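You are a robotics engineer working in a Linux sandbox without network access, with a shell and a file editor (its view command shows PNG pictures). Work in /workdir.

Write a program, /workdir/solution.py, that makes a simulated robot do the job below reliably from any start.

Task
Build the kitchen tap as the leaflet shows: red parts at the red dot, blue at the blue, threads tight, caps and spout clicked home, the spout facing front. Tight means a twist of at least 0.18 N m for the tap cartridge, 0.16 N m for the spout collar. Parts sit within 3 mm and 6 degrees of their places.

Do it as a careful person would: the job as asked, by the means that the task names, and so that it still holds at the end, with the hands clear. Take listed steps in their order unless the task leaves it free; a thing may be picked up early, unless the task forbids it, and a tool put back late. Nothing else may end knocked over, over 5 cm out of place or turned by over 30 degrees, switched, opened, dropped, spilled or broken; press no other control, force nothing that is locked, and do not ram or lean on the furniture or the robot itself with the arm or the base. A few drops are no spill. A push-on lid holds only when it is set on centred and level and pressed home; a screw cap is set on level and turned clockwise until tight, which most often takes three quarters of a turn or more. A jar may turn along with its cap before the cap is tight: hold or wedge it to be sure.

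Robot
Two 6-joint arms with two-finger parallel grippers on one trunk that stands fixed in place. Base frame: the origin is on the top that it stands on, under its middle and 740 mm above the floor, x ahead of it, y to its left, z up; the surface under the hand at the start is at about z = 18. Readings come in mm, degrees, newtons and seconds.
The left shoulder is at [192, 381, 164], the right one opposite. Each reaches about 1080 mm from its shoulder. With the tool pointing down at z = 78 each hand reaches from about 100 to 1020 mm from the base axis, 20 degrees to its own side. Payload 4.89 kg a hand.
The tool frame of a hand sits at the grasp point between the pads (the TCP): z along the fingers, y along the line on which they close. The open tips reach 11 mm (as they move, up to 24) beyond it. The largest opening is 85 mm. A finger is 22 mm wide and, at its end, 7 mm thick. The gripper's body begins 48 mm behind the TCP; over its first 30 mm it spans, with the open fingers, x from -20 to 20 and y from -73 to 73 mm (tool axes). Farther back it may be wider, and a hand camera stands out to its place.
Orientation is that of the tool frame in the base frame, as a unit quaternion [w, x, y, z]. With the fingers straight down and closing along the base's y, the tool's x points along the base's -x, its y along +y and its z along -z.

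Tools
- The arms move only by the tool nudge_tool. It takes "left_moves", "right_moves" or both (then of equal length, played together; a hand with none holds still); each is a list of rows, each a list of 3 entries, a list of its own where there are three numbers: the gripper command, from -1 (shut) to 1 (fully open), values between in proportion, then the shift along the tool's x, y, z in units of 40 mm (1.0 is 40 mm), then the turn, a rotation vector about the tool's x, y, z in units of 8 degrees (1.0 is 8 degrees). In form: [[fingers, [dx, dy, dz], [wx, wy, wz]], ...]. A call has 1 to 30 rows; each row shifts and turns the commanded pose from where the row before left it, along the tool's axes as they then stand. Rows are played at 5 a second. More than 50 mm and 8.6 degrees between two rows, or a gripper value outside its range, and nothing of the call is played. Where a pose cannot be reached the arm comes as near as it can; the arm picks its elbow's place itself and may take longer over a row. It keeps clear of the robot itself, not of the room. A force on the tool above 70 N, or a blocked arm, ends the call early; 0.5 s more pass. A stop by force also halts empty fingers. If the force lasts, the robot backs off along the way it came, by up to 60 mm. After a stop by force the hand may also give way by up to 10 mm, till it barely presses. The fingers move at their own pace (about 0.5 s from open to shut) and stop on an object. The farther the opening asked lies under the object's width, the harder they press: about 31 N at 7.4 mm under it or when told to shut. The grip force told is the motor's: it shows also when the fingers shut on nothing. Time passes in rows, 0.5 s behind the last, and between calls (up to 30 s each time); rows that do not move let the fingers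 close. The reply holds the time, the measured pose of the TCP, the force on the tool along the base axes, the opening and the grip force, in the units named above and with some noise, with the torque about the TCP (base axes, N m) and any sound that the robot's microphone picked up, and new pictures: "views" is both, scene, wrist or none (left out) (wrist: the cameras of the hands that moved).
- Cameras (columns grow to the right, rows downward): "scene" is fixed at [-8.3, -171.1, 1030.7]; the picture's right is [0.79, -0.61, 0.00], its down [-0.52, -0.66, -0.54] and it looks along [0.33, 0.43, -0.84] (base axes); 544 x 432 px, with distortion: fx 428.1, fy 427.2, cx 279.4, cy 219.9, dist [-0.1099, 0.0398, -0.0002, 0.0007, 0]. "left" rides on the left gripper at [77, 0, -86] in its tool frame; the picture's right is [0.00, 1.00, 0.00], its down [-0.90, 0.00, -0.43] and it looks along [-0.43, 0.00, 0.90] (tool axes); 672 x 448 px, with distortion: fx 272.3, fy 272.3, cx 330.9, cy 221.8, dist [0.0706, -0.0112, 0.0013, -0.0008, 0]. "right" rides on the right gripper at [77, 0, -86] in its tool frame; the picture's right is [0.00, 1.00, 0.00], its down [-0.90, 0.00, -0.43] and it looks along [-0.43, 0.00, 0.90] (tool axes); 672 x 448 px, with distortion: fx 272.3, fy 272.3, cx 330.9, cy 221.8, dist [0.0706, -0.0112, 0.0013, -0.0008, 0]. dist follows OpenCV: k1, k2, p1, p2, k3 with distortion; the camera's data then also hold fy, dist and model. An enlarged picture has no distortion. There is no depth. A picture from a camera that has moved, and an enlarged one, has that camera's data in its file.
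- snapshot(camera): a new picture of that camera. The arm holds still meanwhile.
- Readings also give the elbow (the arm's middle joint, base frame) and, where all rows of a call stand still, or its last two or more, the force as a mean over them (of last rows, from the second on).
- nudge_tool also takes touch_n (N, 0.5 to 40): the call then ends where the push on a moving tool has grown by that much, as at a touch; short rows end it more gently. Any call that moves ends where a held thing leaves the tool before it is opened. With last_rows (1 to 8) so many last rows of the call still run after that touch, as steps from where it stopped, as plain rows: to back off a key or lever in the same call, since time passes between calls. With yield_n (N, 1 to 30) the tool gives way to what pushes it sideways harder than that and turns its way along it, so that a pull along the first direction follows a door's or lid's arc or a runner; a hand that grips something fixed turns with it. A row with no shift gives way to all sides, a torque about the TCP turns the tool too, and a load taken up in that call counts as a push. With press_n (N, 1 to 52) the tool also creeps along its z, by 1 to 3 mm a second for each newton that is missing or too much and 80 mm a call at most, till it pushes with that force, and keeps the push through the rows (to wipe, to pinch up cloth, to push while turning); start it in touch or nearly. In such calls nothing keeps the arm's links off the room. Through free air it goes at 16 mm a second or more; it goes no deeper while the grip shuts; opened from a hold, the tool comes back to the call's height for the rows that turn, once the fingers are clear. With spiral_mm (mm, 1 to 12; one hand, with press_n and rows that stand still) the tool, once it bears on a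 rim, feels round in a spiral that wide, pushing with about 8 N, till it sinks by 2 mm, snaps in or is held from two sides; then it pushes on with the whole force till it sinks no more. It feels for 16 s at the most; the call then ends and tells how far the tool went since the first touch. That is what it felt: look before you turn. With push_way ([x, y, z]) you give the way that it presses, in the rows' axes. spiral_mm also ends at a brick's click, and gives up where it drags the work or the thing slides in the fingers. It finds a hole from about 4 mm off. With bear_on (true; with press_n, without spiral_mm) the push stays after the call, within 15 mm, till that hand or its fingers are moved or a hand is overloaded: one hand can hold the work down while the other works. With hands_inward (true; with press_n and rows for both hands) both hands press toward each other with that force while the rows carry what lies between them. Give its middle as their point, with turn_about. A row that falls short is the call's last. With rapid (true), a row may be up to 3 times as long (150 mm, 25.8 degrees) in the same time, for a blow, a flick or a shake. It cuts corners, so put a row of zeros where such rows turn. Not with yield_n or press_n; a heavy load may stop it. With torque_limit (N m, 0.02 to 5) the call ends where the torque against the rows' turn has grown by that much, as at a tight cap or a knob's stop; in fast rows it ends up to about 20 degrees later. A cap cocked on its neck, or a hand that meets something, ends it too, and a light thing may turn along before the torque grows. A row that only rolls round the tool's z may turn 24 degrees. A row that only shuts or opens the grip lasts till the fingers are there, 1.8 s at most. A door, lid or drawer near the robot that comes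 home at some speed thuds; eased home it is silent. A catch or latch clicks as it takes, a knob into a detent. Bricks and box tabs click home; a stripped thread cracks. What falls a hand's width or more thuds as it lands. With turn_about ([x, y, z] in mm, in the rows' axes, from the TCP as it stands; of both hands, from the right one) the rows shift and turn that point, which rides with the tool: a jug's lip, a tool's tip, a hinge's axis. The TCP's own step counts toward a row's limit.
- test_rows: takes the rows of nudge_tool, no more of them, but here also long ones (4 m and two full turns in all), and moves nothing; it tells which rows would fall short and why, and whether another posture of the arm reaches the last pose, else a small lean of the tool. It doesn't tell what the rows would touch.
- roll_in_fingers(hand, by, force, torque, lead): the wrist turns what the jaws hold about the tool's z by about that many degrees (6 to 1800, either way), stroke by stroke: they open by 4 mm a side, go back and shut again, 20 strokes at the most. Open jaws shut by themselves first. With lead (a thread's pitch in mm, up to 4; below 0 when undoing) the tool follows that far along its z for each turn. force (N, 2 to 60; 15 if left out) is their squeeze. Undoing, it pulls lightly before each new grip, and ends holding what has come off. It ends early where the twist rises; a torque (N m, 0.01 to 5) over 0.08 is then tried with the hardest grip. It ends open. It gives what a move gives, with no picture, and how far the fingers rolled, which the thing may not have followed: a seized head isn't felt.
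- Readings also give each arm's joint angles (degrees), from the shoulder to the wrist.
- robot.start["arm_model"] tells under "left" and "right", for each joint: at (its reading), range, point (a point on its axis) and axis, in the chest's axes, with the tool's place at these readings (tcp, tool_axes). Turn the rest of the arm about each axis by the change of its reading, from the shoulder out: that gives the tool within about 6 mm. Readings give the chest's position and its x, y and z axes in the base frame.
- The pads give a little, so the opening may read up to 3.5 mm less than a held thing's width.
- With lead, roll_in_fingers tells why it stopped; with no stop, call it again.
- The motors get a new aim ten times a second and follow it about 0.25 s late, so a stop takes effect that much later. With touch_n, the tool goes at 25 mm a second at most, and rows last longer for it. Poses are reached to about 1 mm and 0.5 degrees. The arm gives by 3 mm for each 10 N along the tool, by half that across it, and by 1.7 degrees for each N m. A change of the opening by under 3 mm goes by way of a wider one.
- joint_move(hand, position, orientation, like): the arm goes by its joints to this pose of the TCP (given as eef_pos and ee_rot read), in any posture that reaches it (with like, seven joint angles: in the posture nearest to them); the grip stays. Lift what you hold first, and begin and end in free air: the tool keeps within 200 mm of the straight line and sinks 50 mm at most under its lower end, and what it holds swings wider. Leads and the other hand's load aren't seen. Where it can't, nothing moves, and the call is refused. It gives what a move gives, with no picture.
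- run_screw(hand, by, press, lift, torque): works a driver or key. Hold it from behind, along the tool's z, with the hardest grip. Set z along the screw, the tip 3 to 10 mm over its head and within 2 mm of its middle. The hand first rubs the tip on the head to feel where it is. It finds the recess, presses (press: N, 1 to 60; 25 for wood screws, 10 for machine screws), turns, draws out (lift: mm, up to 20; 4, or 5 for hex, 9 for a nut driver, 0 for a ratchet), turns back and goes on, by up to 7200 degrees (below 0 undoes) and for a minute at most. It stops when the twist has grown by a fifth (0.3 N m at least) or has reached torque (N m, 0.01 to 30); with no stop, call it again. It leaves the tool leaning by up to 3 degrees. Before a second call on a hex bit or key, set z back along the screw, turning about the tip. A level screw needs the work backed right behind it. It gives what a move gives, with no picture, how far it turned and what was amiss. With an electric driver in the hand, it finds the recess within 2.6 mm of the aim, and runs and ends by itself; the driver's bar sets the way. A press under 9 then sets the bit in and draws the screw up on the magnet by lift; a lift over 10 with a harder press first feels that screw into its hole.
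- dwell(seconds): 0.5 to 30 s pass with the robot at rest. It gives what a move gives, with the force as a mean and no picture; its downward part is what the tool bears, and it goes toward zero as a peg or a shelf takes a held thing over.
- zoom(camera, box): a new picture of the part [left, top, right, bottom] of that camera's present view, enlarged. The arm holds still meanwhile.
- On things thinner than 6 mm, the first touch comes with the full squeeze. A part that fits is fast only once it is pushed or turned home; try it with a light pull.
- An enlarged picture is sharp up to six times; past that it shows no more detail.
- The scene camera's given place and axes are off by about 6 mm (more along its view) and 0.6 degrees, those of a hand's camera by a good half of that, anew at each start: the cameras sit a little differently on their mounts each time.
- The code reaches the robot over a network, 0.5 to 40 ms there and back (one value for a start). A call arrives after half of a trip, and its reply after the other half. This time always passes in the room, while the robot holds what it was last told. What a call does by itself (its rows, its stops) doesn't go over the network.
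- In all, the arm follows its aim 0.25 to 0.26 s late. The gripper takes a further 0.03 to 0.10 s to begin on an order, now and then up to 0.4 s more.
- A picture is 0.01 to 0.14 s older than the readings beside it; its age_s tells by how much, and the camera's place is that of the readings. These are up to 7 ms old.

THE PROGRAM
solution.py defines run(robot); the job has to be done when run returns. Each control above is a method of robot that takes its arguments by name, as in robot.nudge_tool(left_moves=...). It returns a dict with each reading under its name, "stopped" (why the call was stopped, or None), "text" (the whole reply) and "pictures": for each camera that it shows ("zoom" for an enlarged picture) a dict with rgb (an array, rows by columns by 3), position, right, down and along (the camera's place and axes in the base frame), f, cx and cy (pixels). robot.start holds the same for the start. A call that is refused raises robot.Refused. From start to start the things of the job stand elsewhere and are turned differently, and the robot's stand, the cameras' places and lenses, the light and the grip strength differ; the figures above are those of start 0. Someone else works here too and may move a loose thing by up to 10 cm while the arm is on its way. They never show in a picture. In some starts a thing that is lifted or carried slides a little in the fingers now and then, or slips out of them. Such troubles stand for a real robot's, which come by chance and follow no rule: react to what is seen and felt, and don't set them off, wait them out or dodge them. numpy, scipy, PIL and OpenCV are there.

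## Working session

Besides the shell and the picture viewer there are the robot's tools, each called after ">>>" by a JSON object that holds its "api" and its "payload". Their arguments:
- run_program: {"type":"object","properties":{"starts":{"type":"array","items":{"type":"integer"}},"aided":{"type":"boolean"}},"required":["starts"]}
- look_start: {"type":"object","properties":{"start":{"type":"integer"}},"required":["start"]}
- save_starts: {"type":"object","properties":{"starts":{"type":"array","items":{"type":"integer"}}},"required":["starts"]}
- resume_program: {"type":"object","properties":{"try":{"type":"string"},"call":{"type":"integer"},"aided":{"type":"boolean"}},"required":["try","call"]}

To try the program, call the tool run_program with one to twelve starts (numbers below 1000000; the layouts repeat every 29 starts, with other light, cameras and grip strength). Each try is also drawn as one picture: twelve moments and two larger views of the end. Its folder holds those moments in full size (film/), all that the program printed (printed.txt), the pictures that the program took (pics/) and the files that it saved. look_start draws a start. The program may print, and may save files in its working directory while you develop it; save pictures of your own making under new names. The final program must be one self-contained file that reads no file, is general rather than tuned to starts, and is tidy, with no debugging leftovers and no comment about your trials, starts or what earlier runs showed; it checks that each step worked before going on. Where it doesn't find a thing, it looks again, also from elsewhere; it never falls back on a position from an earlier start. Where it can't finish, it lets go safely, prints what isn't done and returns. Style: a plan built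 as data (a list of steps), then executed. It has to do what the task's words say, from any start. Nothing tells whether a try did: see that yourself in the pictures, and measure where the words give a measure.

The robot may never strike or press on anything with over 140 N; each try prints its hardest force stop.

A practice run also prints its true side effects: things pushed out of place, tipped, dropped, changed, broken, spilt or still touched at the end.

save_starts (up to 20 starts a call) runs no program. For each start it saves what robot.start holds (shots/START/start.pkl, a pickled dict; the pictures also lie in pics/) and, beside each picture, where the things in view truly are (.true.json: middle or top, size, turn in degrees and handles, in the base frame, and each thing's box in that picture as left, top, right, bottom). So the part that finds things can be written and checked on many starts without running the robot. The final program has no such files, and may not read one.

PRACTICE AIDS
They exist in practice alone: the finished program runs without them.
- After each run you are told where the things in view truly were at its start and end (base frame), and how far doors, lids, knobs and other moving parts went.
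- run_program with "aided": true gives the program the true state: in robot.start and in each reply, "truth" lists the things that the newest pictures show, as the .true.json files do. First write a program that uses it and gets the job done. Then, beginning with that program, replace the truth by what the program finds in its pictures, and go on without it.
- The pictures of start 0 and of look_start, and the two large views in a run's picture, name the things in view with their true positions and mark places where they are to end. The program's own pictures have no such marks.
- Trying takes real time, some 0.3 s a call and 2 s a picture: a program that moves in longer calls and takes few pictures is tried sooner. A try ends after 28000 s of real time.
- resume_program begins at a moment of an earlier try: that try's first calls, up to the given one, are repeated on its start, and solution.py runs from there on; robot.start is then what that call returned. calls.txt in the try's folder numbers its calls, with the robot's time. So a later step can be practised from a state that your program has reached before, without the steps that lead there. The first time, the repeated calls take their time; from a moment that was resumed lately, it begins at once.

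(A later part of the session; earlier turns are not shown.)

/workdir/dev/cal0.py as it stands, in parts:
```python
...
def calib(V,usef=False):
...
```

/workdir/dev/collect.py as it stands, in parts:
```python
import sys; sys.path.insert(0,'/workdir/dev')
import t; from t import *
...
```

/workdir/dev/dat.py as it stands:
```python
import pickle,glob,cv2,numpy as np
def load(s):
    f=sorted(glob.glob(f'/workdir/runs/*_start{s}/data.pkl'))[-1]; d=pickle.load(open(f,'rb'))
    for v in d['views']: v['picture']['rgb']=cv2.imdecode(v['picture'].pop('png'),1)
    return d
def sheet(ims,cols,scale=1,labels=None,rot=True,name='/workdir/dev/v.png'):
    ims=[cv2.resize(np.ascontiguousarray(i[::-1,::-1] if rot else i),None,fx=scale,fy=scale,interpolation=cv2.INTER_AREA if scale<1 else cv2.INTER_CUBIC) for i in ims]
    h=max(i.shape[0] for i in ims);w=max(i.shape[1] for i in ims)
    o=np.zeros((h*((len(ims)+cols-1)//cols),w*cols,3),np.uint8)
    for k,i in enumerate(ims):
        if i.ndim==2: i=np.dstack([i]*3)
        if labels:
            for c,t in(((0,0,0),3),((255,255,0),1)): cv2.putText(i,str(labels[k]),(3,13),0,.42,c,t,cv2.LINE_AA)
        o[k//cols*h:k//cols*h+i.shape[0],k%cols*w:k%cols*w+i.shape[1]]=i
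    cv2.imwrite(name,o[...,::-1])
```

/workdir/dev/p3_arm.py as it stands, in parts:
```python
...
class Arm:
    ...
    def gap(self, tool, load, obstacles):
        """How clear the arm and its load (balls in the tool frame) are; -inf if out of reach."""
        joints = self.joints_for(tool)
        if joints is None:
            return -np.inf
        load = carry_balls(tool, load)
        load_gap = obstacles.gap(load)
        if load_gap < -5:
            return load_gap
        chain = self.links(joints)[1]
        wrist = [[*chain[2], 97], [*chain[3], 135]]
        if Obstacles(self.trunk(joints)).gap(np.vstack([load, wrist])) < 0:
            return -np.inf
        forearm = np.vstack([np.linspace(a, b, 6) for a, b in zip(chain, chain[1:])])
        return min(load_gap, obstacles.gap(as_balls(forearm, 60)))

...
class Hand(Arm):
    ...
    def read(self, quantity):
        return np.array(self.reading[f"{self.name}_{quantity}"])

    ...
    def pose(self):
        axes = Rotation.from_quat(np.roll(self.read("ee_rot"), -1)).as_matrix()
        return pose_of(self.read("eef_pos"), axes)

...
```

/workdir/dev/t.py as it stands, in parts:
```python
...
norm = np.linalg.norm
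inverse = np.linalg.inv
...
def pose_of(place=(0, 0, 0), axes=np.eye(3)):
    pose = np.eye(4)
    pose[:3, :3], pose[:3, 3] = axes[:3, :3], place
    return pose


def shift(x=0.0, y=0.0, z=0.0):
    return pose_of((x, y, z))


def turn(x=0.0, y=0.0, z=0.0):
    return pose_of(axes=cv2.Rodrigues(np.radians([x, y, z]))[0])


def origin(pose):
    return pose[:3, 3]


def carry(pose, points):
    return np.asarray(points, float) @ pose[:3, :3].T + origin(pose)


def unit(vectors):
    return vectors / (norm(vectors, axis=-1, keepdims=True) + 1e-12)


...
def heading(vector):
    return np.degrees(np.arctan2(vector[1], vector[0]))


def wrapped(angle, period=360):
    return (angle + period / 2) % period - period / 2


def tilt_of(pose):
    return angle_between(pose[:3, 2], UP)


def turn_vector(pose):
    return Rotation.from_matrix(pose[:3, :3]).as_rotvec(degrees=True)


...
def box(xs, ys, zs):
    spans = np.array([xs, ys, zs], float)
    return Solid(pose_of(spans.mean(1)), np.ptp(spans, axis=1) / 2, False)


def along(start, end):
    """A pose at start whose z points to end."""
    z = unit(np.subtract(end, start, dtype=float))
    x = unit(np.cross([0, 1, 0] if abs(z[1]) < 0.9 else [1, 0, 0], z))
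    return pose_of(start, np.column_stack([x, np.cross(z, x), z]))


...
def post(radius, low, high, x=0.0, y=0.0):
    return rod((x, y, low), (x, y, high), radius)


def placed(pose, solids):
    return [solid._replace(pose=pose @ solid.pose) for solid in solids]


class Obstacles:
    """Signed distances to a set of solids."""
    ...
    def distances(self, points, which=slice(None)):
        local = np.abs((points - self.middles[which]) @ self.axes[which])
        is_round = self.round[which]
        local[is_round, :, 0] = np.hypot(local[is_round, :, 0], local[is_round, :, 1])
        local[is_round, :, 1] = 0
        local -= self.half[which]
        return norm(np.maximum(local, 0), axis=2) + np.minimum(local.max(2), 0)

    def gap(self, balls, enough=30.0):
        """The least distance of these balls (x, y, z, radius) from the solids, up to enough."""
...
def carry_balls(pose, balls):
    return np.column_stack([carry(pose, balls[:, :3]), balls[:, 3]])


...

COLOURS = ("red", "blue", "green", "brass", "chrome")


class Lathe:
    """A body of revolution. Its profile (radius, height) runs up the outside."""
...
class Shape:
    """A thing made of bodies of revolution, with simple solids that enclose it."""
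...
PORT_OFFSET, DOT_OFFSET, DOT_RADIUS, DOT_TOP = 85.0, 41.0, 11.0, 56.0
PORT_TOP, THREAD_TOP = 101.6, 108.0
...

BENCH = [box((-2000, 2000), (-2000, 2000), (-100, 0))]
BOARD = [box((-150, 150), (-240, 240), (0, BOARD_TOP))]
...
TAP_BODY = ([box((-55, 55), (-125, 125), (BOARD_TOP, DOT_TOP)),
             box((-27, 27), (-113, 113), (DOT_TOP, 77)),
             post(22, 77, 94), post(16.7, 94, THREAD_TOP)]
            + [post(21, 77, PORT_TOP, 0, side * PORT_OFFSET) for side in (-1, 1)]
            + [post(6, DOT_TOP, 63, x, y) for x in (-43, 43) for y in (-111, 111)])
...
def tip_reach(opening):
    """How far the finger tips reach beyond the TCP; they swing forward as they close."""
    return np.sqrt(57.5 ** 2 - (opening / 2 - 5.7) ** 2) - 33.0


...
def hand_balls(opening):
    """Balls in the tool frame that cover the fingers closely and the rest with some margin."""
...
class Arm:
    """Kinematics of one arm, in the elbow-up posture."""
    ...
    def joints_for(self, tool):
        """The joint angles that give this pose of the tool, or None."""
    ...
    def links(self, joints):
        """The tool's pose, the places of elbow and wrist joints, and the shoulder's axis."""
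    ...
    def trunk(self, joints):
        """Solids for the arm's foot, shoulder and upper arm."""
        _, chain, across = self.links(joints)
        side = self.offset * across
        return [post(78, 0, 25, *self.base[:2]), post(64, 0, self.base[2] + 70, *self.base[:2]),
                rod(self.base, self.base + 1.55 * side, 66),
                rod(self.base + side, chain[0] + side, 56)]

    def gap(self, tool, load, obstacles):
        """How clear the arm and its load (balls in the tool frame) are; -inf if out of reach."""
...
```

>>> {"api": "run_program", "payload": {"starts": [20], "aided": true}}

```text
start 20: the program ran to its end; ended at 23 s after 18 calls; force stops 0; side effects: none; picture: runs/015_start20/film.png
truly, at the start (base frame, mm): fibre washer middle [233.0, 385.0, 37.0], turned -90.0 degrees; valve shroud middle [439.0, 267.0, 39.0], turned 72.0 degrees; cross handle middle [431.0, 151.0, 34.0], turned -42.0 degrees; fibre washer middle [233.0, -5.0, 37.0], turned -90.0 degrees; valve shroud middle [438.0, 75.0, 39.0], turned -1.0 degrees; cross handle middle [237.0, 128.0, 34.0], turned -65.0 degrees; tap cartridge middle [322.0, 468.0, 38.0], turned 5.0 degrees; index cap middle [247.0, 307.0, 34.0], turned 135.0 degrees; tap cartridge middle [362.0, -95.0, 18.0], turned 173.0 degrees; index cap middle [237.0, 30.0, 34.0], turned -167.0 degrees; spout collar middle [369.0, 379.0, 35.0], turned -107.0 degrees; tap spout middle [506.0, -61.0, 119.0], turned 50.0 degrees; tap leaflet middle [612.0, 215.0, 133.0], turned -90.0 degrees; leg tube middle [458.0, -145.0, 58.0], turned -90.0 degrees; leg tube middle [383.0, -145.0, 58.0], turned -90.0 degrees; leg tube middle [308.0, -145.0, 58.0], turned -90.0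 degrees
truly, at the end (base frame, mm): fibre washer middle [233.0, 385.0, 37.0], turned -90.0 degrees; valve shroud middle [439.0, 267.0, 39.0], turned 72.0 degrees; cross handle middle [431.0, 151.0, 34.0], turned -42.0 degrees; fibre washer middle [233.0, -5.0, 37.0], turned -90.0 degrees; valve shroud middle [438.0, 75.0, 39.0], turned -1.0 degrees; cross handle middle [237.0, 128.0, 34.0], turned -65.0 degrees; tap cartridge middle [322.0, 468.0, 38.0], turned 5.0 degrees; index cap middle [247.0, 307.0, 34.0], turned 135.0 degrees; tap cartridge middle [362.0, -95.0, 18.0], turned 173.0 degrees; index cap middle [237.0, 30.0, 34.0], turned -167.0 degrees; spout collar middle [369.0, 379.0, 35.0], turned -107.0 degrees; tap spout middle [506.0, -61.0, 119.0], turned 50.0 degrees; tap leaflet middle [612.0, 215.0, 133.0], turned -90.0 degrees; leg leaflet middle [612.0, -435.0, 133.0], turned -90.0 degrees; cabinet bottom middle [343.0, -415.0, 12.0], turned -90.0 degrees; leg socket middle [383.0, -225.0, 24.0], turned -90.0 degrees
22 [-0.8  1.   0.3] [0. 0. 0.] [-26.4 -25.8  98.6  72.8  90.  -26.4] every row is in reach ["right joints allow a turn about the tool's z of: [200.0, -140.0]"]
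9 [1.  0.3 0.5] [ 0.2 -0.1 -0.2] [ -6.1 -16.6  78.9  47.   91.4  -5.7] every row is in reach ["left joints allow a turn about the tool's z of: [170.0, -180.0]"]
12 [-3.8 -1.5 -1.3] [-0.3  0.1  0.4] [ 13.6  -2.8 114.5  86.6  84.3  12. ] every row is in reach ["left joints allow a turn about the tool's z of: [180.0, -160.0]"]
3 [-0.   1.2  0.1] [-0.   0.1 -0.2] [ 13.   -2.7 114.1  86.4  84.3  12. ] every row is in reach ["left joints allow a turn about the tool's z of: [180.0, -160.0]"]
jm 1.4 [-0.2 -0.5  0.1] [ 0.23 -0.23  0.11]
dw [ 0.  -0.4  0.4] [ 0.11 -0.11  0.11]
mv [-0.2  0.  -0.3] [ 0.11 -0.11  0.11]
still [-0.4 -0.1 -1.5] [ 0.11 -0.11  0.11]
mv [0.4 0.8 1.6] [-0.23  0.34 -0.34]
still [0.4 0.8 1.7] [-0.23  0.34 -0.34]
mv [-0.3 -1.1 -0.4] [ 0.11 -0.11  0.11]
still [-0.2 -0.9 -0.2] [ 0.11 -0.11  0.11]
jm 0.8 [-0.2  0.5 -0.3] [ 0.23 -0.11  0.11]
dw [-0.2  0.5 -0.3] [ 0.11 -0.11  0.11]
```

```bash
cd /workdir
cat > /tmp/sc2.py <<'E'
import sys; sys.path.insert(0,'/workdir/dev')
from t import *
import pickle,glob,re,collections
np.set_printoptions(precision=0,suppress=True,linewidth=170)
st=pickle.load(open('/workdir/shots/0/start.pkl','rb')); A=Arm('left',st)
D=[];C=collections.Counter()
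for f in glob.glob('/workdir/runs/013*/reach2.pkl'):
    for g,n,x in pickle.load(open(f,'rb')):
        ok='every' in x
        if not ok:
            rows=re.search(r'row ([^(]*)\(',x).group(1); last=int(re.findall(r'\d+',rows)[-1]); why=re.search(r'\(row \d+: ([^;]*);',x).group(1)
            C[re.sub(r'\d+','#',rows)[-14:],why]+=1
            if last!=n and 'more' not in rows and '...' not in rows: ok=True
        D.append((g,ok,x))
print(C)
def feats(g):
    q=A.joints_for(g); O=Obstacles(A.trunk(q)); ch=A.links(q)[1]
    return [O.gap(carry_balls(g,hand_balls(85)),200),O.gap(np.array([[*ch[2],97]]),200),O.gap(np.array([[*ch[3],135]]),200),*q]
F=np.array([feats(g) for g,_,_ in D]);Y=np.array([d[1] for d in D])
m=F[:,:3].min(1)
for lo in range(-25,35,5):
    k=(m>=lo)&(m<lo+5); print(lo,[(int((k&Y&(F[:,:3].argmin(1)==j)).sum()),int((k&~Y&(F[:,:3].argmin(1)==j)).sum())) for j in range(3)])
for i in np.where(~Y&(m>5))[0][:40]: print(F[i],origin(D[i][0]),round(180-tilt_of(D[i][0])),re.search(r'\(row \d+: ([^;]*);',D[i][2]).group(1)[-22:])
E
python3 /tmp/sc2.py
```

```text
Counter({('# ', "the arm would meet the robot's body"): 133, ('#, # ', "the arm would meet the robot's body"): 40, ('#, #, # ', "the arm would meet the robot's body"): 16, ('#, #, #, # ', "the arm would meet the robot's body"): 6, ('#, #, #, #, # ', "the arm would meet the robot's body"): 1})
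-25 [(0, 27), (0, 19), (0, 0)]
-20 [(0, 20), (6, 13), (0, 0)]
-15 [(0, 20), (14, 4), (0, 0)]
-10 [(2, 18), (22, 6), (0, 0)]
-5 [(4, 12), (23, 3), (0, 0)]
0 [(8, 13), (23, 2), (0, 1)]
5 [(9, 14), (17, 0), (0, 0)]
10 [(19, 14), (21, 1), (0, 0)]
15 [(24, 4), (25, 1), (0, 0)]
20 [(18, 3), (28, 0), (0, 0)]
25 [(28, 1), (18, 0), (0, 0)]
30 [(29, 0), (26, 0), (0, 0)]
[ 18.  29.  47.  -4. -50. 152. 104.  91. -73.] [233. 304. 113.] 2  meet the robot's body
[ 12.  18.  34.  -7. -47. 154. 104.  89.  82.] [225. 303.  91.] 4  meet the robot's body
[ 13. 106. 106.  45. -39. 139.  76. 118. -65.] [133. 318. 193.] 36  meet the robot's body
[  19.  134.  133.  -71.  -66.  133.   66.   95. -157.] [190. 448. 249.] 5  meet the robot's body
[ 11.  93. 112. -23.  21. 141.  91.  97.  18.] [173. 355.  16.] 71  meet the robot's body
[  10.   75.   79.   13.  -19.  145.   85.  114. -104.] [165. 362. 106.] 46  meet the robot's body
[ 12.  86.  90.  23. -60. 142.  83.  89. 136.] [119. 246. 188.] 1  meet the robot's body
[ 14. 166. 137. -32. -19. 125.  40. 102.   7.] [156. 384. 268.] 67  meet the robot's body
[  9.  46.  57. -67.  -6. 150.  96. 124. -15.] [100. 520.  62.] 56  meet the robot's body
[  16.  118.  125.  -63.  -60.  136.   77.   90. -109.] [231. 460. 227.] 0  meet the robot's body
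[  26.   87.  101.  -56.    8.  142.   89.  109. -158.] [161. 473.  46.] 63  meet the robot's body
[   9.   96.   96.  -37.  -58.  141.   78.  102. -141.] [198. 419. 197.] 13  meet the robot's body
[  7.  67.  69.  62. -30. 146.  85. 111. 149.] [ 72. 299. 117.] 36  meet the robot's body
[ 12.  95. 102. -47. -37. 141.  82.  97.  93.] [226. 442. 149.] 23  meet the robot's body
[ 30.  16.  22.  -4. -34. 155.  97. 100. 171.] [162. 333.  58.] 26  meet the robot's body
[ 16.  26.  43. -40.  -1. 153. 103. 148.  39.] [128. 568.  82.] 69  meet the robot's body
[ 14.  46.  53.  62. -30. 150.  93. 105. -33.] [ 49. 285.  84.] 30  meet the robot's body
[ 12.  62.  62. -15. -55. 147.  86.  95. 158.] [202. 341. 145.] 8  meet the robot's body
[ 52.  15.  52. -20.   2. 155. 123. 151.  55.] [209. 559.  77.] 67  meet the robot's body
[ 14.  48.  64. -84. -46. 149.  98.  89.  77.] [214. 561. 121.] 5  meet the robot's body
[   7.    8.   21. -129.  -71.  156.  104.   84.   62.] [ 83. 645. 141.] 19  meet the robot's body
[  9.  67.  78. -91.   9. 146.  91.  94.  78.] [177. 485.  32.] 63  meet the robot's body
[ 14.  34.  53.  96.  -8. 152. 104. 127. 127.] [ 57. 292.  57.] 52  meet the robot's body
[   5.   18.   30. -133.  -50.  154.  101.   86. -114.] [ 74. 627.  95.] 5  meet the robot's body
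[ 15.  85.  92. -32. -10. 143.  85.  95. 129.] [208. 379.  82.] 48  meet the robot's body
[  7. 170. 120. -42. -56. 124.  28.  77. 110.] [137. 237. 301.] 42  meet the robot's body
[ 25.  82.  94. -68. -56. 143.  89. 105.  60.] [183. 528. 192.] 15  meet the robot's body
[ 14.  74.  74. -22.   6. 145.  83.  73.  18.] [194. 252.  66.] 69  meet the robot's body
[   9.   51.   64.   29.  -64.  149.   96.   82. -110.] [111. 198. 172.] 14  meet the robot's body
[ 11.  86.  90.  16.  -3. 142.  83. 107. -45.] [133. 335.  81.] 58  meet the robot's body
[   7.  137.  129. -100.  -25.  132.   62.   79.   46.] [220. 545. 194.] 46  meet the robot's body
[  9. 155. 131. -97. -13. 128.  46. 100.  29.] [144. 504. 232.] 70  meet the robot's body
[ 20.  99. 100.  39. -15. 140.  78.  97. -17.] [ 75. 275. 112.] 48  meet the robot's body
[  5.  57.  65.  18. -53. 148.  91. 117.  75.] [184. 354. 167.] 27  meet the robot's body
[   5.   39.   52.   12.  -49.  151.   98.   87. -102.] [176. 249. 117.] 4  meet the robot's body
[  13.  150.  132. -149.  -30.  129.   53.   99.  -68.] [ 50. 538. 231.] 48  meet the robot's body
[ 21.  91. 110.  98.  16. 141.  91. 125. 138.] [ 48. 296.  39.] 71  meet the robot's body
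[ 10.  87. 111.  73.  20. 142.  96. 120. 120.] [ 82. 308.  13.] 70  meet the robot's body
```

```bash
cd /workdir/dev; python3 -c "
from dat import *
S=[1,2,3,5,6,7,8,10,11,13,20,23,26,28]
D={s:load(s) for s in S}
ims=[];lab=[]
for s in S:
    V=[v for v in D[s]['views'] if v['tag']=='survey'] or D[s]['views']
    ims.append(V[0]['picture']['rgb']);lab.append(s)
sheet(ims,4,.6,lab)"
```

```text
(no output)
```

View /workdir/dev/v.png

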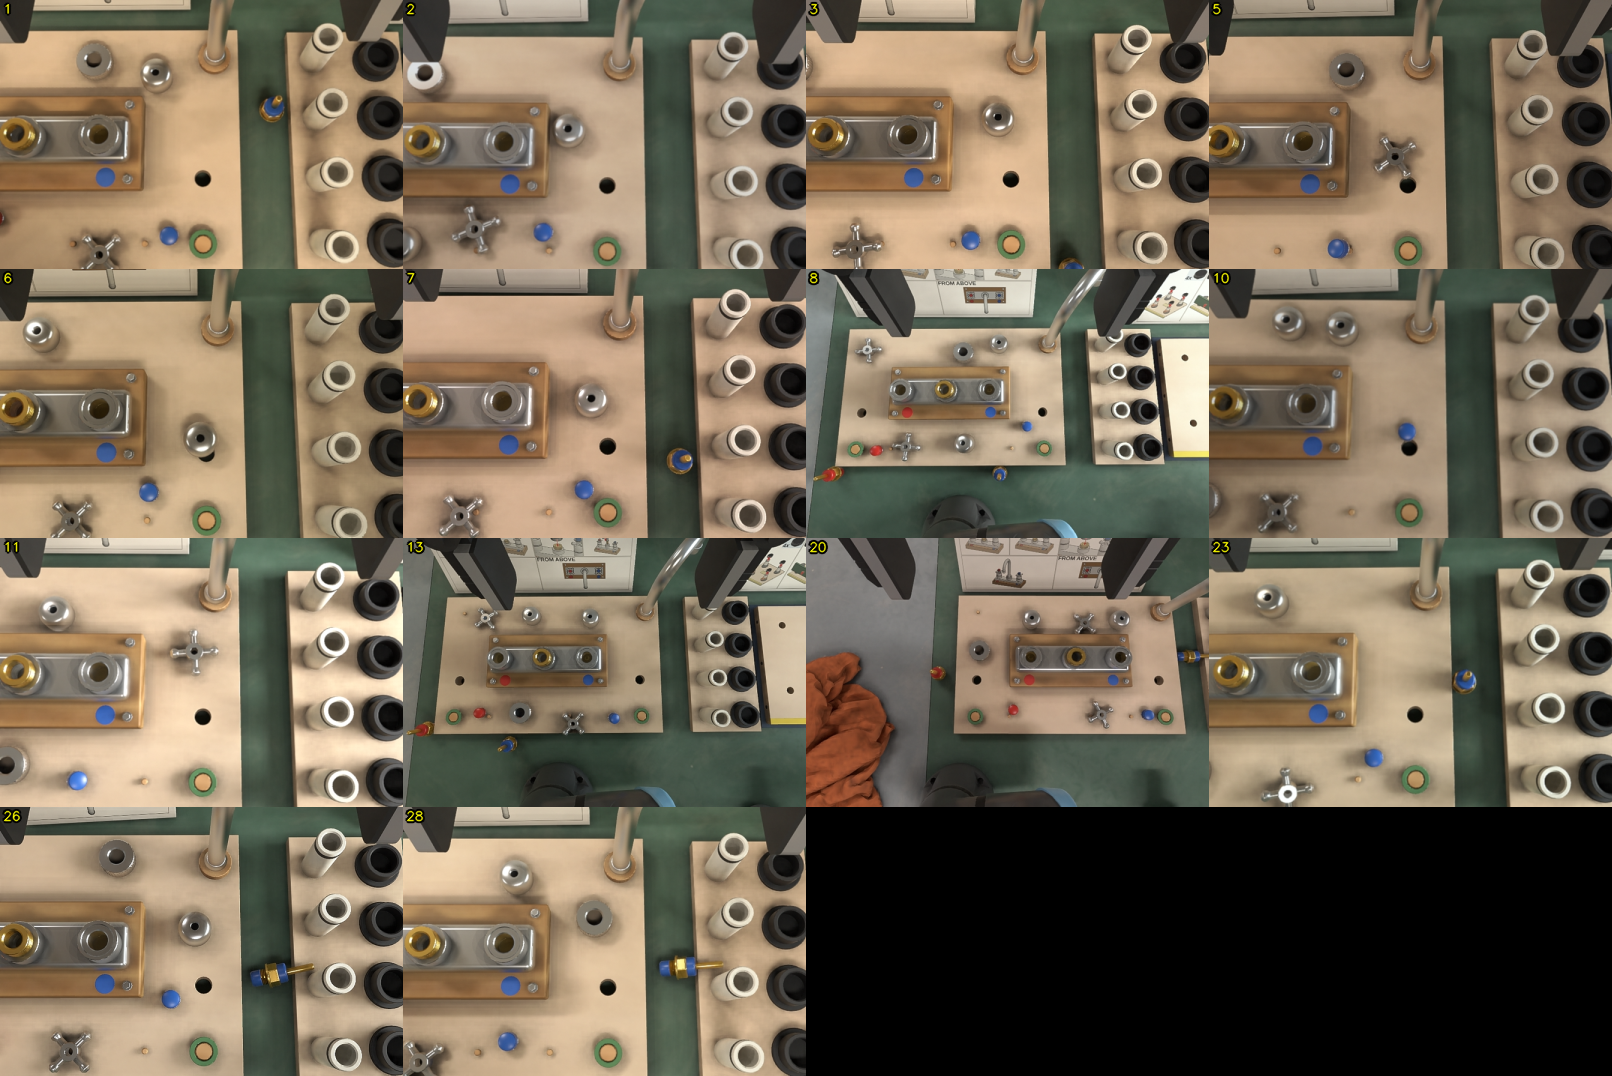

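```bash
cd /workdir/dev; cat > /tmp/col.py <<'E'
import sys; sys.path.insert(0,'/workdir/dev')
from t import *
from dat import *
np.set_printoptions(precision=2,suppress=True,linewidth=200)
import collections
R=collections.defaultdict(list)
for s in [1,2,3,5,6,7,8,10,11,13,20,23,26,28]:
    d=load(s); v=d['views'][0]; p=v['picture']; C=inverse(v['tool']@v['mount'])
    def at(P):
        q=carry(C,P); u=(q[:2]/q[2]*p['f']+[p['cx'],p['cy']]).astype(int); return u
    im=cv2.GaussianBlur(p['rgb'].astype(np.float32),(0,0),1)+8
    uv=np.dstack([np.log(im[...,0]/im[...,1]),np.log(im[...,2]/im[...,1]),im[...,1]])
    def best(P,w,r=10):
        x,y=at(carry(d['tap'],P)); a=uv[max(0,y-r):y+r,max(0,x-r):x+r].reshape(-1,3); k=np.argsort(-a[:,:2]@w)[:40] if w else slice(None); return np.median(a[k],0)
    for n,P,w in [('board',(-60,150,26),None),('block',(-42,0,56),None),('mat',(-200,0,0),None),('red',(-41,85,56),[1,0]),('blue',(-41,-85,56),[0,1]),('green',(-115,-195,38),[-1,0]),('brass',(0,0,108),[-.5,-1]),('chrome',(0,42,77),[-.3,1])]:
        R[n].append(best(P,w,12 if w else 3))
    g=cv2.Sobel(cv2.GaussianBlur(p['rgb'].astype(np.float32),(0,0),1),-1,1,0); print(s,np.percentile(abs(g).max(2),[25,50]),end=' ')
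for n,a in R.items(): a=np.array(a); print('\n',n,a.mean(0),a.min(0),a.max(0),'rel',(a-np.array(R['board']))[:,:2].std(0),end='')
E
python3 /tmp/col.py
```

```text
1 [2.39 4.95] 2 [2.27 4.56] 3 [2.24 4.46] 5 [2.09 4.11] 6 [2.33 4.87] 7 [2.26 4.43] 8 [2.44 4.79] 10 [2.22 4.36] 11 [2.51 5.07] 13 [2.21 4.25] 20 [2.18 4.34] 23 [2.53 5.09] 26 [2.41 4.88] 28 [2.43 5.01] 
 board [  0.16  -0.21 156.03] [  0.12  -0.28 120.38] [  0.2   -0.17 178.41] rel [0. 0.]
 block [ 0.29 -0.38 99.72] [ 0.25 -0.43 73.88] [  0.32  -0.32 130.77] rel [0.01 0.02]
 mat [-0.16 -0.19 86.38] [-0.24 -0.3  62.46] [ -0.03  -0.12 107.75] rel [0.04 0.03]
 red [ 1.09 -0.14 50.66] [ 0.98 -0.19 39.39] [ 1.16 -0.08 58.71] rel [0.06 0.01]
 blue [-0.38  0.5  89.38] [-0.5   0.43 71.43] [ -0.31   0.57 113.18] rel [0.04 0.02]
 green [ -0.24  -0.36 125.42] [ -0.3   -0.43 103.08] [ -0.19  -0.33 143.82] rel [0.02 0.01]
 brass [ 0.26 -0.74 97.2 ] [ 0.21 -0.82 80.22] [  0.3   -0.69 120.89] rel [0.02 0.02]
 chrome [  0.06  -0.09 105.99] [ 0.01 -0.16 74.96] [  0.1   -0.05 142.38] rel [0.02 0.02]
```

```bash
cd /workdir/dev; python3 - <<'E'
s=open('p1_base.py').read()
s=s.replace('''COLOURS = ("red", "blue", "green", "brass", "chrome")
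''','''TINTS = {  # the logarithms of red over green and of blue over green
    "red": (0.9, -0.12), "blue": (-0.35, 0.45), "green": (-0.3, -0.37), "brass": (0.24, -0.66),
    "chrome": (0.06, -0.09), "board": (0.16, -0.21), "block": (0.31, -0.41), "mat": (-0.2, -0.17),
    "cloth": (0.75, -0.55)}
COLOURS = list(TINTS)
''')
open('p1_base.py','w').write(s)
s=open('p3_arm.py').read()
s=s.replace('''        wrist = [[*chain[2], 97], [*chain[3], 135]]
        if Obstacles(self.trunk(joints)).gap(np.vstack([load, wrist])) < 0:
''','''        if Obstacles(self.trunk(joints)).gap(np.vstack([load, [*chain[2], 82]])) < 15:
''')
open('p3_arm.py','w').write(s)
E
cat > p2_vision.py <<'E'


# ---------------------------------------------------------------------------------------------
# Finding shapes in pictures
# ---------------------------------------------------------------------------------------------

DIRECTIONS = 12
Sketch = namedtuple("Sketch", "edges tangents faces colours share")


class View:
    """An enlarged picture from a hand camera."""

    def __init__(self, picture, tool, mount, fingers=(), cast=(0, 0)):
        self.rgb = cv2.GaussianBlur(picture["rgb"].astype(np.float32), (0, 0), 1.0)
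        self.size = np.array(self.rgb.shape[1::-1])
        self.focal, self.centre = picture["f"], np.array([picture["cx"], picture["cy"]])
        self.tool, self.camera = tool, tool @ mount
        self.fingers, self.cast = placed(tool, fingers), cast

    @property
    def eye(self):
        return origin(self.camera)

    def project(self, points):
        local = (points - self.eye) @ self.camera[:3, :3]
        return local[..., :2] / np.maximum(local[..., 2:], 1) * self.focal + self.centre

    def on_level(self, pixels, height):
        """The points at this height that are seen at these pixels."""
        rays = np.column_stack([(pixels - self.centre) / self.focal, np.ones(len(pixels))])
        rays = rays @ self.camera[:3, :3].T
        return self.eye + rays * (height - self.eye[2]) / rays[:, 2:]

    def frames(self, points):
        pixels = self.project(points)
        return np.all((pixels > 0) & (pixels < self.size - 1), axis=-1)

    def sample(self, layers, which, pixels):
        columns, rows = np.moveaxis(np.clip(pixels + 0.5, 0, self.size - 1).astype(int), -1, 0)
        return layers[which, rows, columns]

    @cached_property
    def tints(self):
        levels = np.log(self.rgb + 8)
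        return np.array([levels[..., 0], levels[..., 2]]) - levels[..., 1]

    @cached_property
    def colour_shares(self):
        """For each known colour, how surely each pixel has it."""
        known = np.add(list(TINTS.values()), self.cast, dtype=np.float32)[..., None, None]
        misfit = ((self.tints - known) ** 2).sum(1) / 0.012
        weights = np.exp(misfit.min(0) - misfit)
        return weights / weights.sum(0)

    @cached_property
    def edge_distances(self):
        """For each direction, how many pixels away the nearest edge of that direction is."""
        levels = 400 * np.log(self.rgb + 40)
        across, down = (cv2.Sobel(levels, -1, *order).astype(np.int16) for order in ((1, 0), (0, 1)))
        grain = np.median(np.hypot(across, down).max(2))
        edges = cv2.Canny(across, down, 2 * grain, 4 * grain, L2gradient=True) > 0
        direction = np.angle(((down - 1j * across) ** 2).sum(2)) / (2 * np.pi) * DIRECTIONS
        gaps = [~edges | (np.abs(wrapped(direction - k, DIRECTIONS)) > 1.2) for k in range(DIRECTIONS)]
        return np.array([cv2.distanceTransform(gap.astype(np.uint8), cv2.DIST_L2, 5) for gap in gaps])

    def sees(self, points, blockers):
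        """Which points are in the picture, with none of the blockers in front of them."""
        shown = self.frames(points)
        if shown.any():
            middle = points.mean(0)
            depths = np.geomspace(1, norm(self.eye - middle), 60)
            line = middle + np.outer(depths, unit(self.eye - middle))
            near = blockers.distances(line) < norm(points - middle, axis=1).max()
            if near.any():
                rays = points[:, None] + unit(self.eye - points)[:, None] * depths[near.any(0), None]
                inside = blockers.distances(rays.reshape(-1, 3), near.any(1)).min(0) < -0.8
                shown &= ~inside.reshape(rays.shape[:2]).any(1)
        return shown

    def sketch(self, shape, pose, blockers=None, detail=14):
        """What this view would show of the shape, in the shape's frame."""
        eye, spacing = carry(inverse(pose), self.eye), min(shape.radius / detail, 40 / detail)
        edges, tangents = shape.edges(eye, spacing)
        faces, colours = shape.faces(eye, 2.5 * spacing)
        shown = np.ones(len(edges) + len(faces), bool)
        if blockers is not None:
            shown = self.sees(carry(pose, np.vstack([edges, faces])), Obstacles(blockers + self.fingers))
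        on_edge, on_face = np.split(shown, [len(edges)])
        return Sketch(edges[on_edge], tangents[on_edge], faces[on_face], colours[on_face], on_edge.mean())

    def agreement(self, sketch, poses, tolerance):
        """How well edges and colours agree with the picture, from 0 to 1, for each pose."""
        if len(sketch.edges) < 8 or not len(sketch.faces):
            return np.zeros((2, len(poses)))
        edges, ahead, faces = (self.project(points @ poses[:, :3, :3].swapaxes(1, 2) + poses[:, None, :3, 3])
                               for points in (sketch.edges, sketch.edges + sketch.tangents, sketch.faces))
        runs = ahead - edges
        direction = np.round(np.arctan2(runs[..., 1], runs[..., 0]) / np.pi * DIRECTIONS).astype(int)
        reach = max(1.2, tolerance * self.focal / norm(origin(poses[0]) - self.eye))
        misses = self.sample(self.edge_distances, direction % DIRECTIONS, edges) / reach
        return np.array([(1 / (1 + misses ** 2)).mean(1),
                         self.sample(self.colour_shares, sketch.colours, faces).mean(1)])
E
cat > mk.sh <<'E'
cd /workdir/dev; cat p1_base.py p2_vision.py p3_arm.py $(ls p4_*.py p5_*.py 2>/dev/null) > t.py
E
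sh mk.sh; cat > /tmp/e1.py <<'E'
import sys; sys.path.insert(0,'/workdir/dev')
from t import *
from dat import *
import time
pal=np.array([(255,0,0),(0,0,255),(0,255,0),(255,220,0),(255,255,255),(120,90,70),(90,50,0),(0,70,50),(255,120,0)])
ims=[]
for s,k in((10,4),(1,4),(1,12),(11,7),(1,8),(1,14)):
    d=load(s)['views'][k]; v=View(d['picture'],d['tool'],d['mount']); t0=time.time()
    e=v.edge_distances.min(0)==0; t1=time.time(); c=np.einsum('khw,kc->hwc',v.colour_shares,pal).astype(np.uint8); print(t1-t0,time.time()-t1)
    a=d['picture']['rgb'].copy(); a[e]=(255,0,255); ims+=[a,c]
sheet(ims,4,.66)
E
python3 /tmp/e1.py
```

```text
0.11147642135620117 0.03017568588256836
0.0861971378326416 0.022319793701171875
0.09048080444335938 0.024014711380004883
0.09149527549743652 0.02037787437438965
0.09586405754089355 0.02121257781982422
0.09316873550415039 0.022833585739135742
```

View /workdir/dev/v.png

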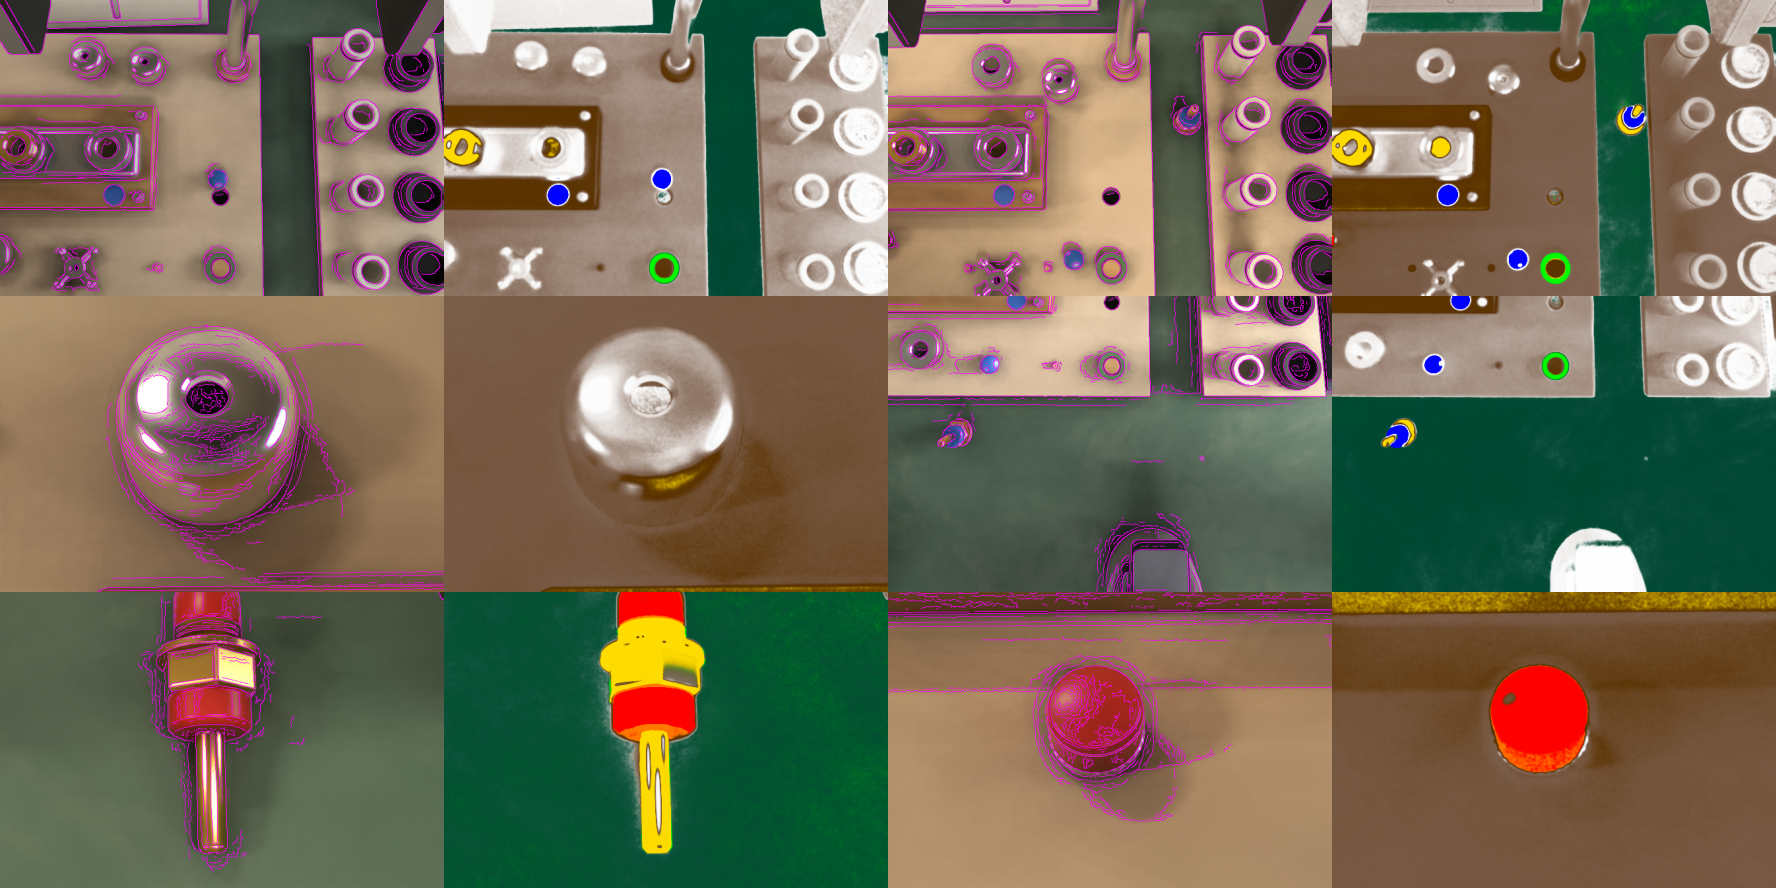

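```bash
cd /workdir/dev; python3 - <<'E'
s=open('p1_base.py').read()
s=s.replace('''"red": (0.9, -0.12)''','''"red": (0.85, -0.2)''').replace(''' "mat": (-0.2, -0.17),
    "cloth": (0.75, -0.55)}''',''' "mat": (-0.2, -0.17)}''')
s=s.replace('''BENCH = [box(''','''
def dot_shape(colour):
    profile = [(DOT_RADIUS, -0.1), (DOT_RADIUS, 0), (0, 0)]
    return Shape([Lathe(profile, colour)], [post(DOT_RADIUS, -0.1, 0)])


DOTS = [(dot_shape("red"), (-DOT_OFFSET, PORT_OFFSET, DOT_TOP)),
        (dot_shape("blue"), (-DOT_OFFSET, -PORT_OFFSET, DOT_TOP))]

BENCH = [box(''')
open('p1_base.py','w').write(s)
s=open('p2_vision.py').read()
a=s.index('    @cached_property\n    def edge_distances'); b=s.index('    def sees(')
s=s[:a]+'''    @cached_property
    def edge_distances(self):
        """By direction, row and column: the distances to the nearest faint and strong edge."""
        levels = 500 * np.log(self.rgb + 80)
        across, down = (cv2.Sobel(levels, -1, *order).astype(np.int16) for order in ((1, 0), (0, 1)))
        least = max(20, 2.2 * np.percentile(np.hypot(across, down).max(2), 35))
        direction = np.angle(((down - 1j * across) ** 2).sum(2)) / (2 * np.pi) * DIRECTIONS
        distances = np.empty((DIRECTIONS, *direction.shape, 2), np.float16)
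        for kind, limit in enumerate((least, 75)):
            edges = np.nonzero(cv2.Canny(across, down, limit, 1.7 * limit, L2gradient=True))
            for k in range(DIRECTIONS):
                blank = np.ones(direction.shape, np.uint8)
                blank[edges] = np.abs(wrapped(direction[edges] - k, DIRECTIONS)) > 1.2
                distances[k, ..., kind] = cv2.distanceTransform(blank, cv2.DIST_L2, 5).clip(0, 999)
        return distances

'''+s[b:]
s=s.replace('''        misses = self.sample(self.edge_distances, direction % DIRECTIONS, edges) / reach
        return np.array([(1 / (1 + misses ** 2)).mean(1),''','''        misses = self.sample(self.edge_distances, direction % DIRECTIONS, edges).astype(np.float32)
        return np.array([(1 / (1 + (misses / reach) ** 2)).mean((1, 2)),''')
s+='''

Match = namedtuple("Match", "score pose")


def varied(shape, pose, changes, axes, floor):
    """The pose shifted and turned about the shape's middle, set down on the floor if there is one."""
    turns = Rotation.from_rotvec(changes[:, 3:] @ axes.T, degrees=True).as_matrix()
    poses = np.tile(pose, (len(changes), 1, 1))
    poses[:, :3, :3] = turns @ pose[:3, :3]
    poses[:, :3, 3] = carry(pose, shape.middle) - poses[:, :3, :3] @ shape.middle
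    if floor is not None:
        poses[:, 2, 3] = floor - (poses[:, 2, :3] @ shape.hull.T).min(1)
    poses[:, :3, 3] += changes[:, :3] @ axes.T
    return poses


def rate(views, shape, pose, blockers):
    """How well the pictures show the shape in this pose, from 0 to 1."""
    sketches = [view.sketch(shape, pose, blockers) for view in views]
    edges, colours = sum(sketch.share * view.agreement(sketch, pose[None], 0.6)[:, 0]
                         for view, sketch in zip(views, sketches))
    seen = max(0.3, sum(sketch.share for sketch in sketches))
    return edges / seen * min(1, 0.3 + 2 * colours / seen)


def fit(views, shape, pose, spread, blockers, axes=np.eye(3), floor=None, rounds=16):
    """The best match near a pose that may be off by spread: three shifts, then three turns."""
    random = np.random.default_rng(0)
    best, scatter = np.zeros((1, 6)), np.diag(spread)
    for k, tolerance in enumerate(np.geomspace(0.6 * max(*spread[:3], 1), 0.15, rounds)):
        if k % 3 == 0:
            sketches = [view.sketch(shape, varied(shape, pose, best, axes, floor)[0], blockers)
                        for view in views]
        changes = best + random.normal(size=(120, len(scatter))) @ scatter
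        poses = varied(shape, pose, changes, axes, floor)
        weights = np.array([1, min(0.6, tolerance / 4)])
        scores = sum(sketch.share * weights @ view.agreement(sketch, poses, tolerance)
                     for view, sketch in zip(views, sketches))
        scores -= 0.003 * ((changes / np.maximum(spread, 1e-6)) ** 2).sum(1)
        leaders = changes[np.argsort(-scores)[:14]]
        best, scatter = leaders.mean(0, keepdims=True), (leaders - best) / np.sqrt(len(leaders))
    pose = varied(shape, pose, best, axes, floor)[0]
    return Match(rate(views, shape, pose, blockers), pose)


def spots(view, colour, height):
    """Where the patches of a colour lie, if they are at this height."""
    mask = (view.colour_shares[COLOURS.index(colour)] > 0.5).astype(np.uint8)
    _, _, stats, centres = cv2.connectedComponentsWithStats(mask)
    places = view.on_level(centres[1:], height)
    areas = stats[1:, cv2.CC_STAT_AREA] * ((view.eye[2] - height) / view.focal) ** 2
    return places[(areas > 150) & (areas < 2500)]


def spot_tap(view):
    """The rough pose of the tap, from its two dots and the brass thread behind them, or None."""
    found = []
    for red, blue, thread in product(spots(view, "red", DOT_TOP), spots(view, "blue", DOT_TOP),
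                                     spots(view, "brass", THREAD_TOP - 5)):
        tap = shift(*(red + blue) / 2) @ turn(z=heading(red - blue) - 90) @ shift(DOT_OFFSET, 0, -DOT_TOP)
        misfit = abs(norm(red - blue) - 2 * PORT_OFFSET) + norm((thread - origin(tap))[:2])
        found.append(Match(-misfit, tap))
    best = max(found, key=lambda match: match.score, default=None)
    return best.pose if best and best.score > -18 else None


def solve_mount(sightings, mount, tap):
    """The camera's pose on the hand and the tap's pose that explain (view, landmark, pixel) best."""
    def corrected(values):
        return (mount @ shift(*values[:3]) @ turn(*values[3:6]),
                tap @ shift(*values[6:9]) @ turn(z=values[9]))

    def misses(values):
        new_mount, new_tap = corrected(values)
        seen = [carry(inverse(view.tool @ new_mount) @ new_tap, place) for view, place, _ in sightings]
        return np.array([point[:2] - (pixel - view.centre) / view.focal * point[2]
                         for point, (view, _, pixel) in zip(seen, sightings)])

    likely = np.array([6, 6, 6, 0.6, 0.6, 0.6, 30, 30, 2, 5])
    values = least_squares(lambda v: np.r_[misses(v).ravel() / 0.15, v / likely], np.zeros(10),
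                           loss="soft_l1").x
    return *corrected(values), norm(misses(values), axis=1)
'''
open('p2_vision.py','w').write(s)
E
sh mk.sh; cat > ev.py <<'E'
import sys; sys.path.insert(0,'/workdir/dev')
from t import *
from dat import *
import time,pickle
np.set_printoptions(precision=2,suppress=True,linewidth=200)
def fingers(w):
    h,tip=w/2,tip_reach(w)
    return [b for s in(-1,1) for b in(box((-11,11),(s*h,s*(h+7)),(tip-10,tip)),box((-11,11),(s*h,s*(h+14)),(tip-38,tip-7)),box((-20,20),(s*(h-2),s*(h+36)),(-70,tip-36)))]
def mkview(v,mount=None): return View(v['picture'],v['tool'],v['mount'] if mount is None else mount,fingers(min(85,v['w'])))
def calibrate(d):
    V=[v for v in d['views'] if v['tag'] in('find','cal')]
    m0=V[0]['mount']; tap0=spot_tap(mkview(V[0])); mount,tap=m0,tap0; S=[]; sc=[]
    for v in V:
        view=mkview(v,mount)
        for shape,place in DOTS:
            m=fit([view],shape,tap@shift(*place),(3,3,5,0,0,0),placed(tap,TAP_BODY),axes=along(view.eye,carry(tap,place))[:3,:3]); sc.append(m.score)
            if m.score>.6: S.append((view,place,view.project(origin(m.pose))))
        mount,tap,miss=solve_mount(S,m0,tap0)
    return mount,tap,miss,np.array(sc),m0
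def draw(view,rgb,shape,pose,bl=None,crop=True,size=300):
    sk=view.sketch(shape,pose,bl,detail=20); px=view.project(carry(pose,sk.edges)); c=view.project(carry(pose,shape.middle)); r=1.25*shape.radius*view.focal/((carry(pose,shape.middle)-view.eye)@view.camera[:3,2])
    k=size/(2*r); M=np.array([[k,0,size/2-k*c[0]],[0,k,size/2-k*c[1]]]); im=cv2.warpAffine(rgb,M,(size,size),flags=cv2.INTER_CUBIC)
    for p in px*k+M[:,2]: cv2.circle(im,tuple((p*16).astype(int)),12,(0,255,255),-1,cv2.LINE_AA,4)
    return im
if __name__=='__main__':
    C={}
    for s in [1,2,3,5,6,7,8,10,11,13,20,23,26,28]:
        d=load(s); t0=time.time(); mount,tap,miss,sc,m0=calibrate(d); e=inverse(m0)@mount; C[s]=mount,tap
        print(s,origin(tap),round(heading(tap[:3,0]),2),origin(e),turn_vector(e),miss.max().round(2),len(miss),sc.min().round(2),round(time.time()-t0,1))
    pickle.dump(C,open('/workdir/dev/calib.pkl','wb'))
E
python3 ev.py
```

```text
1 [348.1  439.91   0.26] -0.1 [-2.17 -2.5  -0.24] [-0.24 -0.09  0.36] 0.54 8 0.83 0.9
2 [340.8  441.13  -0.01] -0.62 [-0.07 -2.93  0.55] [-0.15  0.16  0.11] 0.27 4 0.0 0.7
3 [347.93 240.1    0.14] 0.04 [ 3.4  -1.83  0.17] [-0.16 -0.24 -0.03] 0.32 12 0.87 1.3
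5 [348.14 240.16   0.1 ] 0.2 [-5.36  1.33  1.68] [-0.63 -0.08 -0.27] 0.4 12 0.6 1.2
6 [348.07 240.01   0.28] 0.16 [-0.55  0.66 10.33] [-0.3   0.25  0.1 ] 0.36 11 0.0 1.2
7 [348.08 189.79   0.39] -0.13 [-0.45 -3.06  4.39] [ 0.05 -0.03 -0.04] 0.55 9 0.0 0.9
8 [344.04 438.77  -0.04] -0.12 [ 0.01  0.07 -0.32] [-0.    0.01  0.  ] 0.0 2 0.89 0.2
10 [348.1  440.78  -0.02] 0.39 [-0.39 -2.92 -3.39] [-0.42 -0.26 -0.51] 0.8 5 0.0 0.7
11 [347.72 239.68  -0.09] -0.41 [-0.53 -4.2   0.9 ] [-0.38 -0.12  0.13] 0.64 12 0.8 1.2
13 [344.96 437.81   0.01] 0.43 [ 0.01 -0.01  0.07] [-0. -0. -0.] 0.0 2 0.9 0.2
20 [347.29 190.84   0.25] -0.06 [-0.07 -0.39  2.41] [0.01 0.1  0.02] 0.0 2 0.93 0.2
23 [347.96 239.9    0.28] -0.02 [-2.34 -5.31 -1.03] [-0.2   0.46  0.19] 0.45 12 0.8 1.3
26 [348.05 239.95  -0.13] -0.15 [-2.1  -2.98  7.2 ] [-0.05 -0.05  0.29] 0.48 11 0.0 1.2
28 [344.12 438.17  -0.13] -0.52 [ 0.08 -4.15 -0.83] [-0.09 -0.1   0.05] 0.14 4 0.0 0.8
```

```bash
cd /workdir/dev; cat > /tmp/e2.py <<'E'
from ev import *
ims=[]
for s in (11,23,2):
    d=load(s); V=[v for v in d['views'] if v['tag'] in('find','cal')]; m0=V[0]['mount']; tap=d['tap']; S=[]
    for v in V:
        view=mkview(v); p=v['picture']; G=pose_of(p['position'],np.column_stack([p['right'],p['down'],p['along']]))
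        print(s,'given-tcp',p['position']-view.eye,turn_vector(inverse(view.camera)@G),p['age_s'],round(p['f']),end=' ')
        for shape,place in DOTS:
            m=fit([view],shape,tap@shift(*place),(6,6,6,0,0,0),placed(tap,BENCH),axes=along(view.eye,carry(tap,place))[:3,:3],rounds=20); print(round(m.score,2),origin(m.pose)-carry(tap,place),end=' ')
            if m.score>.6: S.append((view,place,view.project(origin(m.pose))))
            ims.append(draw(view,p['rgb'],shape,m.pose,size=130))
        print()
    mount,t2,miss=solve_mount(S,m0,tap); print(miss,origin(t2),heading(t2[:3,0]))
    mount,t2,miss=solve_mount(S[2:],m0,tap); print(miss,origin(t2),heading(t2[:3,0]))
sheet(ims,12)
E
PYTHONPATH=. python3 /tmp/e2.py
```

```text
Traceback (most recent call last):
  File "/tmp/e2.py", line 1, in <module>
    from ev import *
  File "/workdir/dev/ev.py", line 2, in <module>
    from t import *
  File "/workdir/dev/t.py", line 12, in <module>
    import cv2
ModuleNotFoundError: No module named 'cv2'
```

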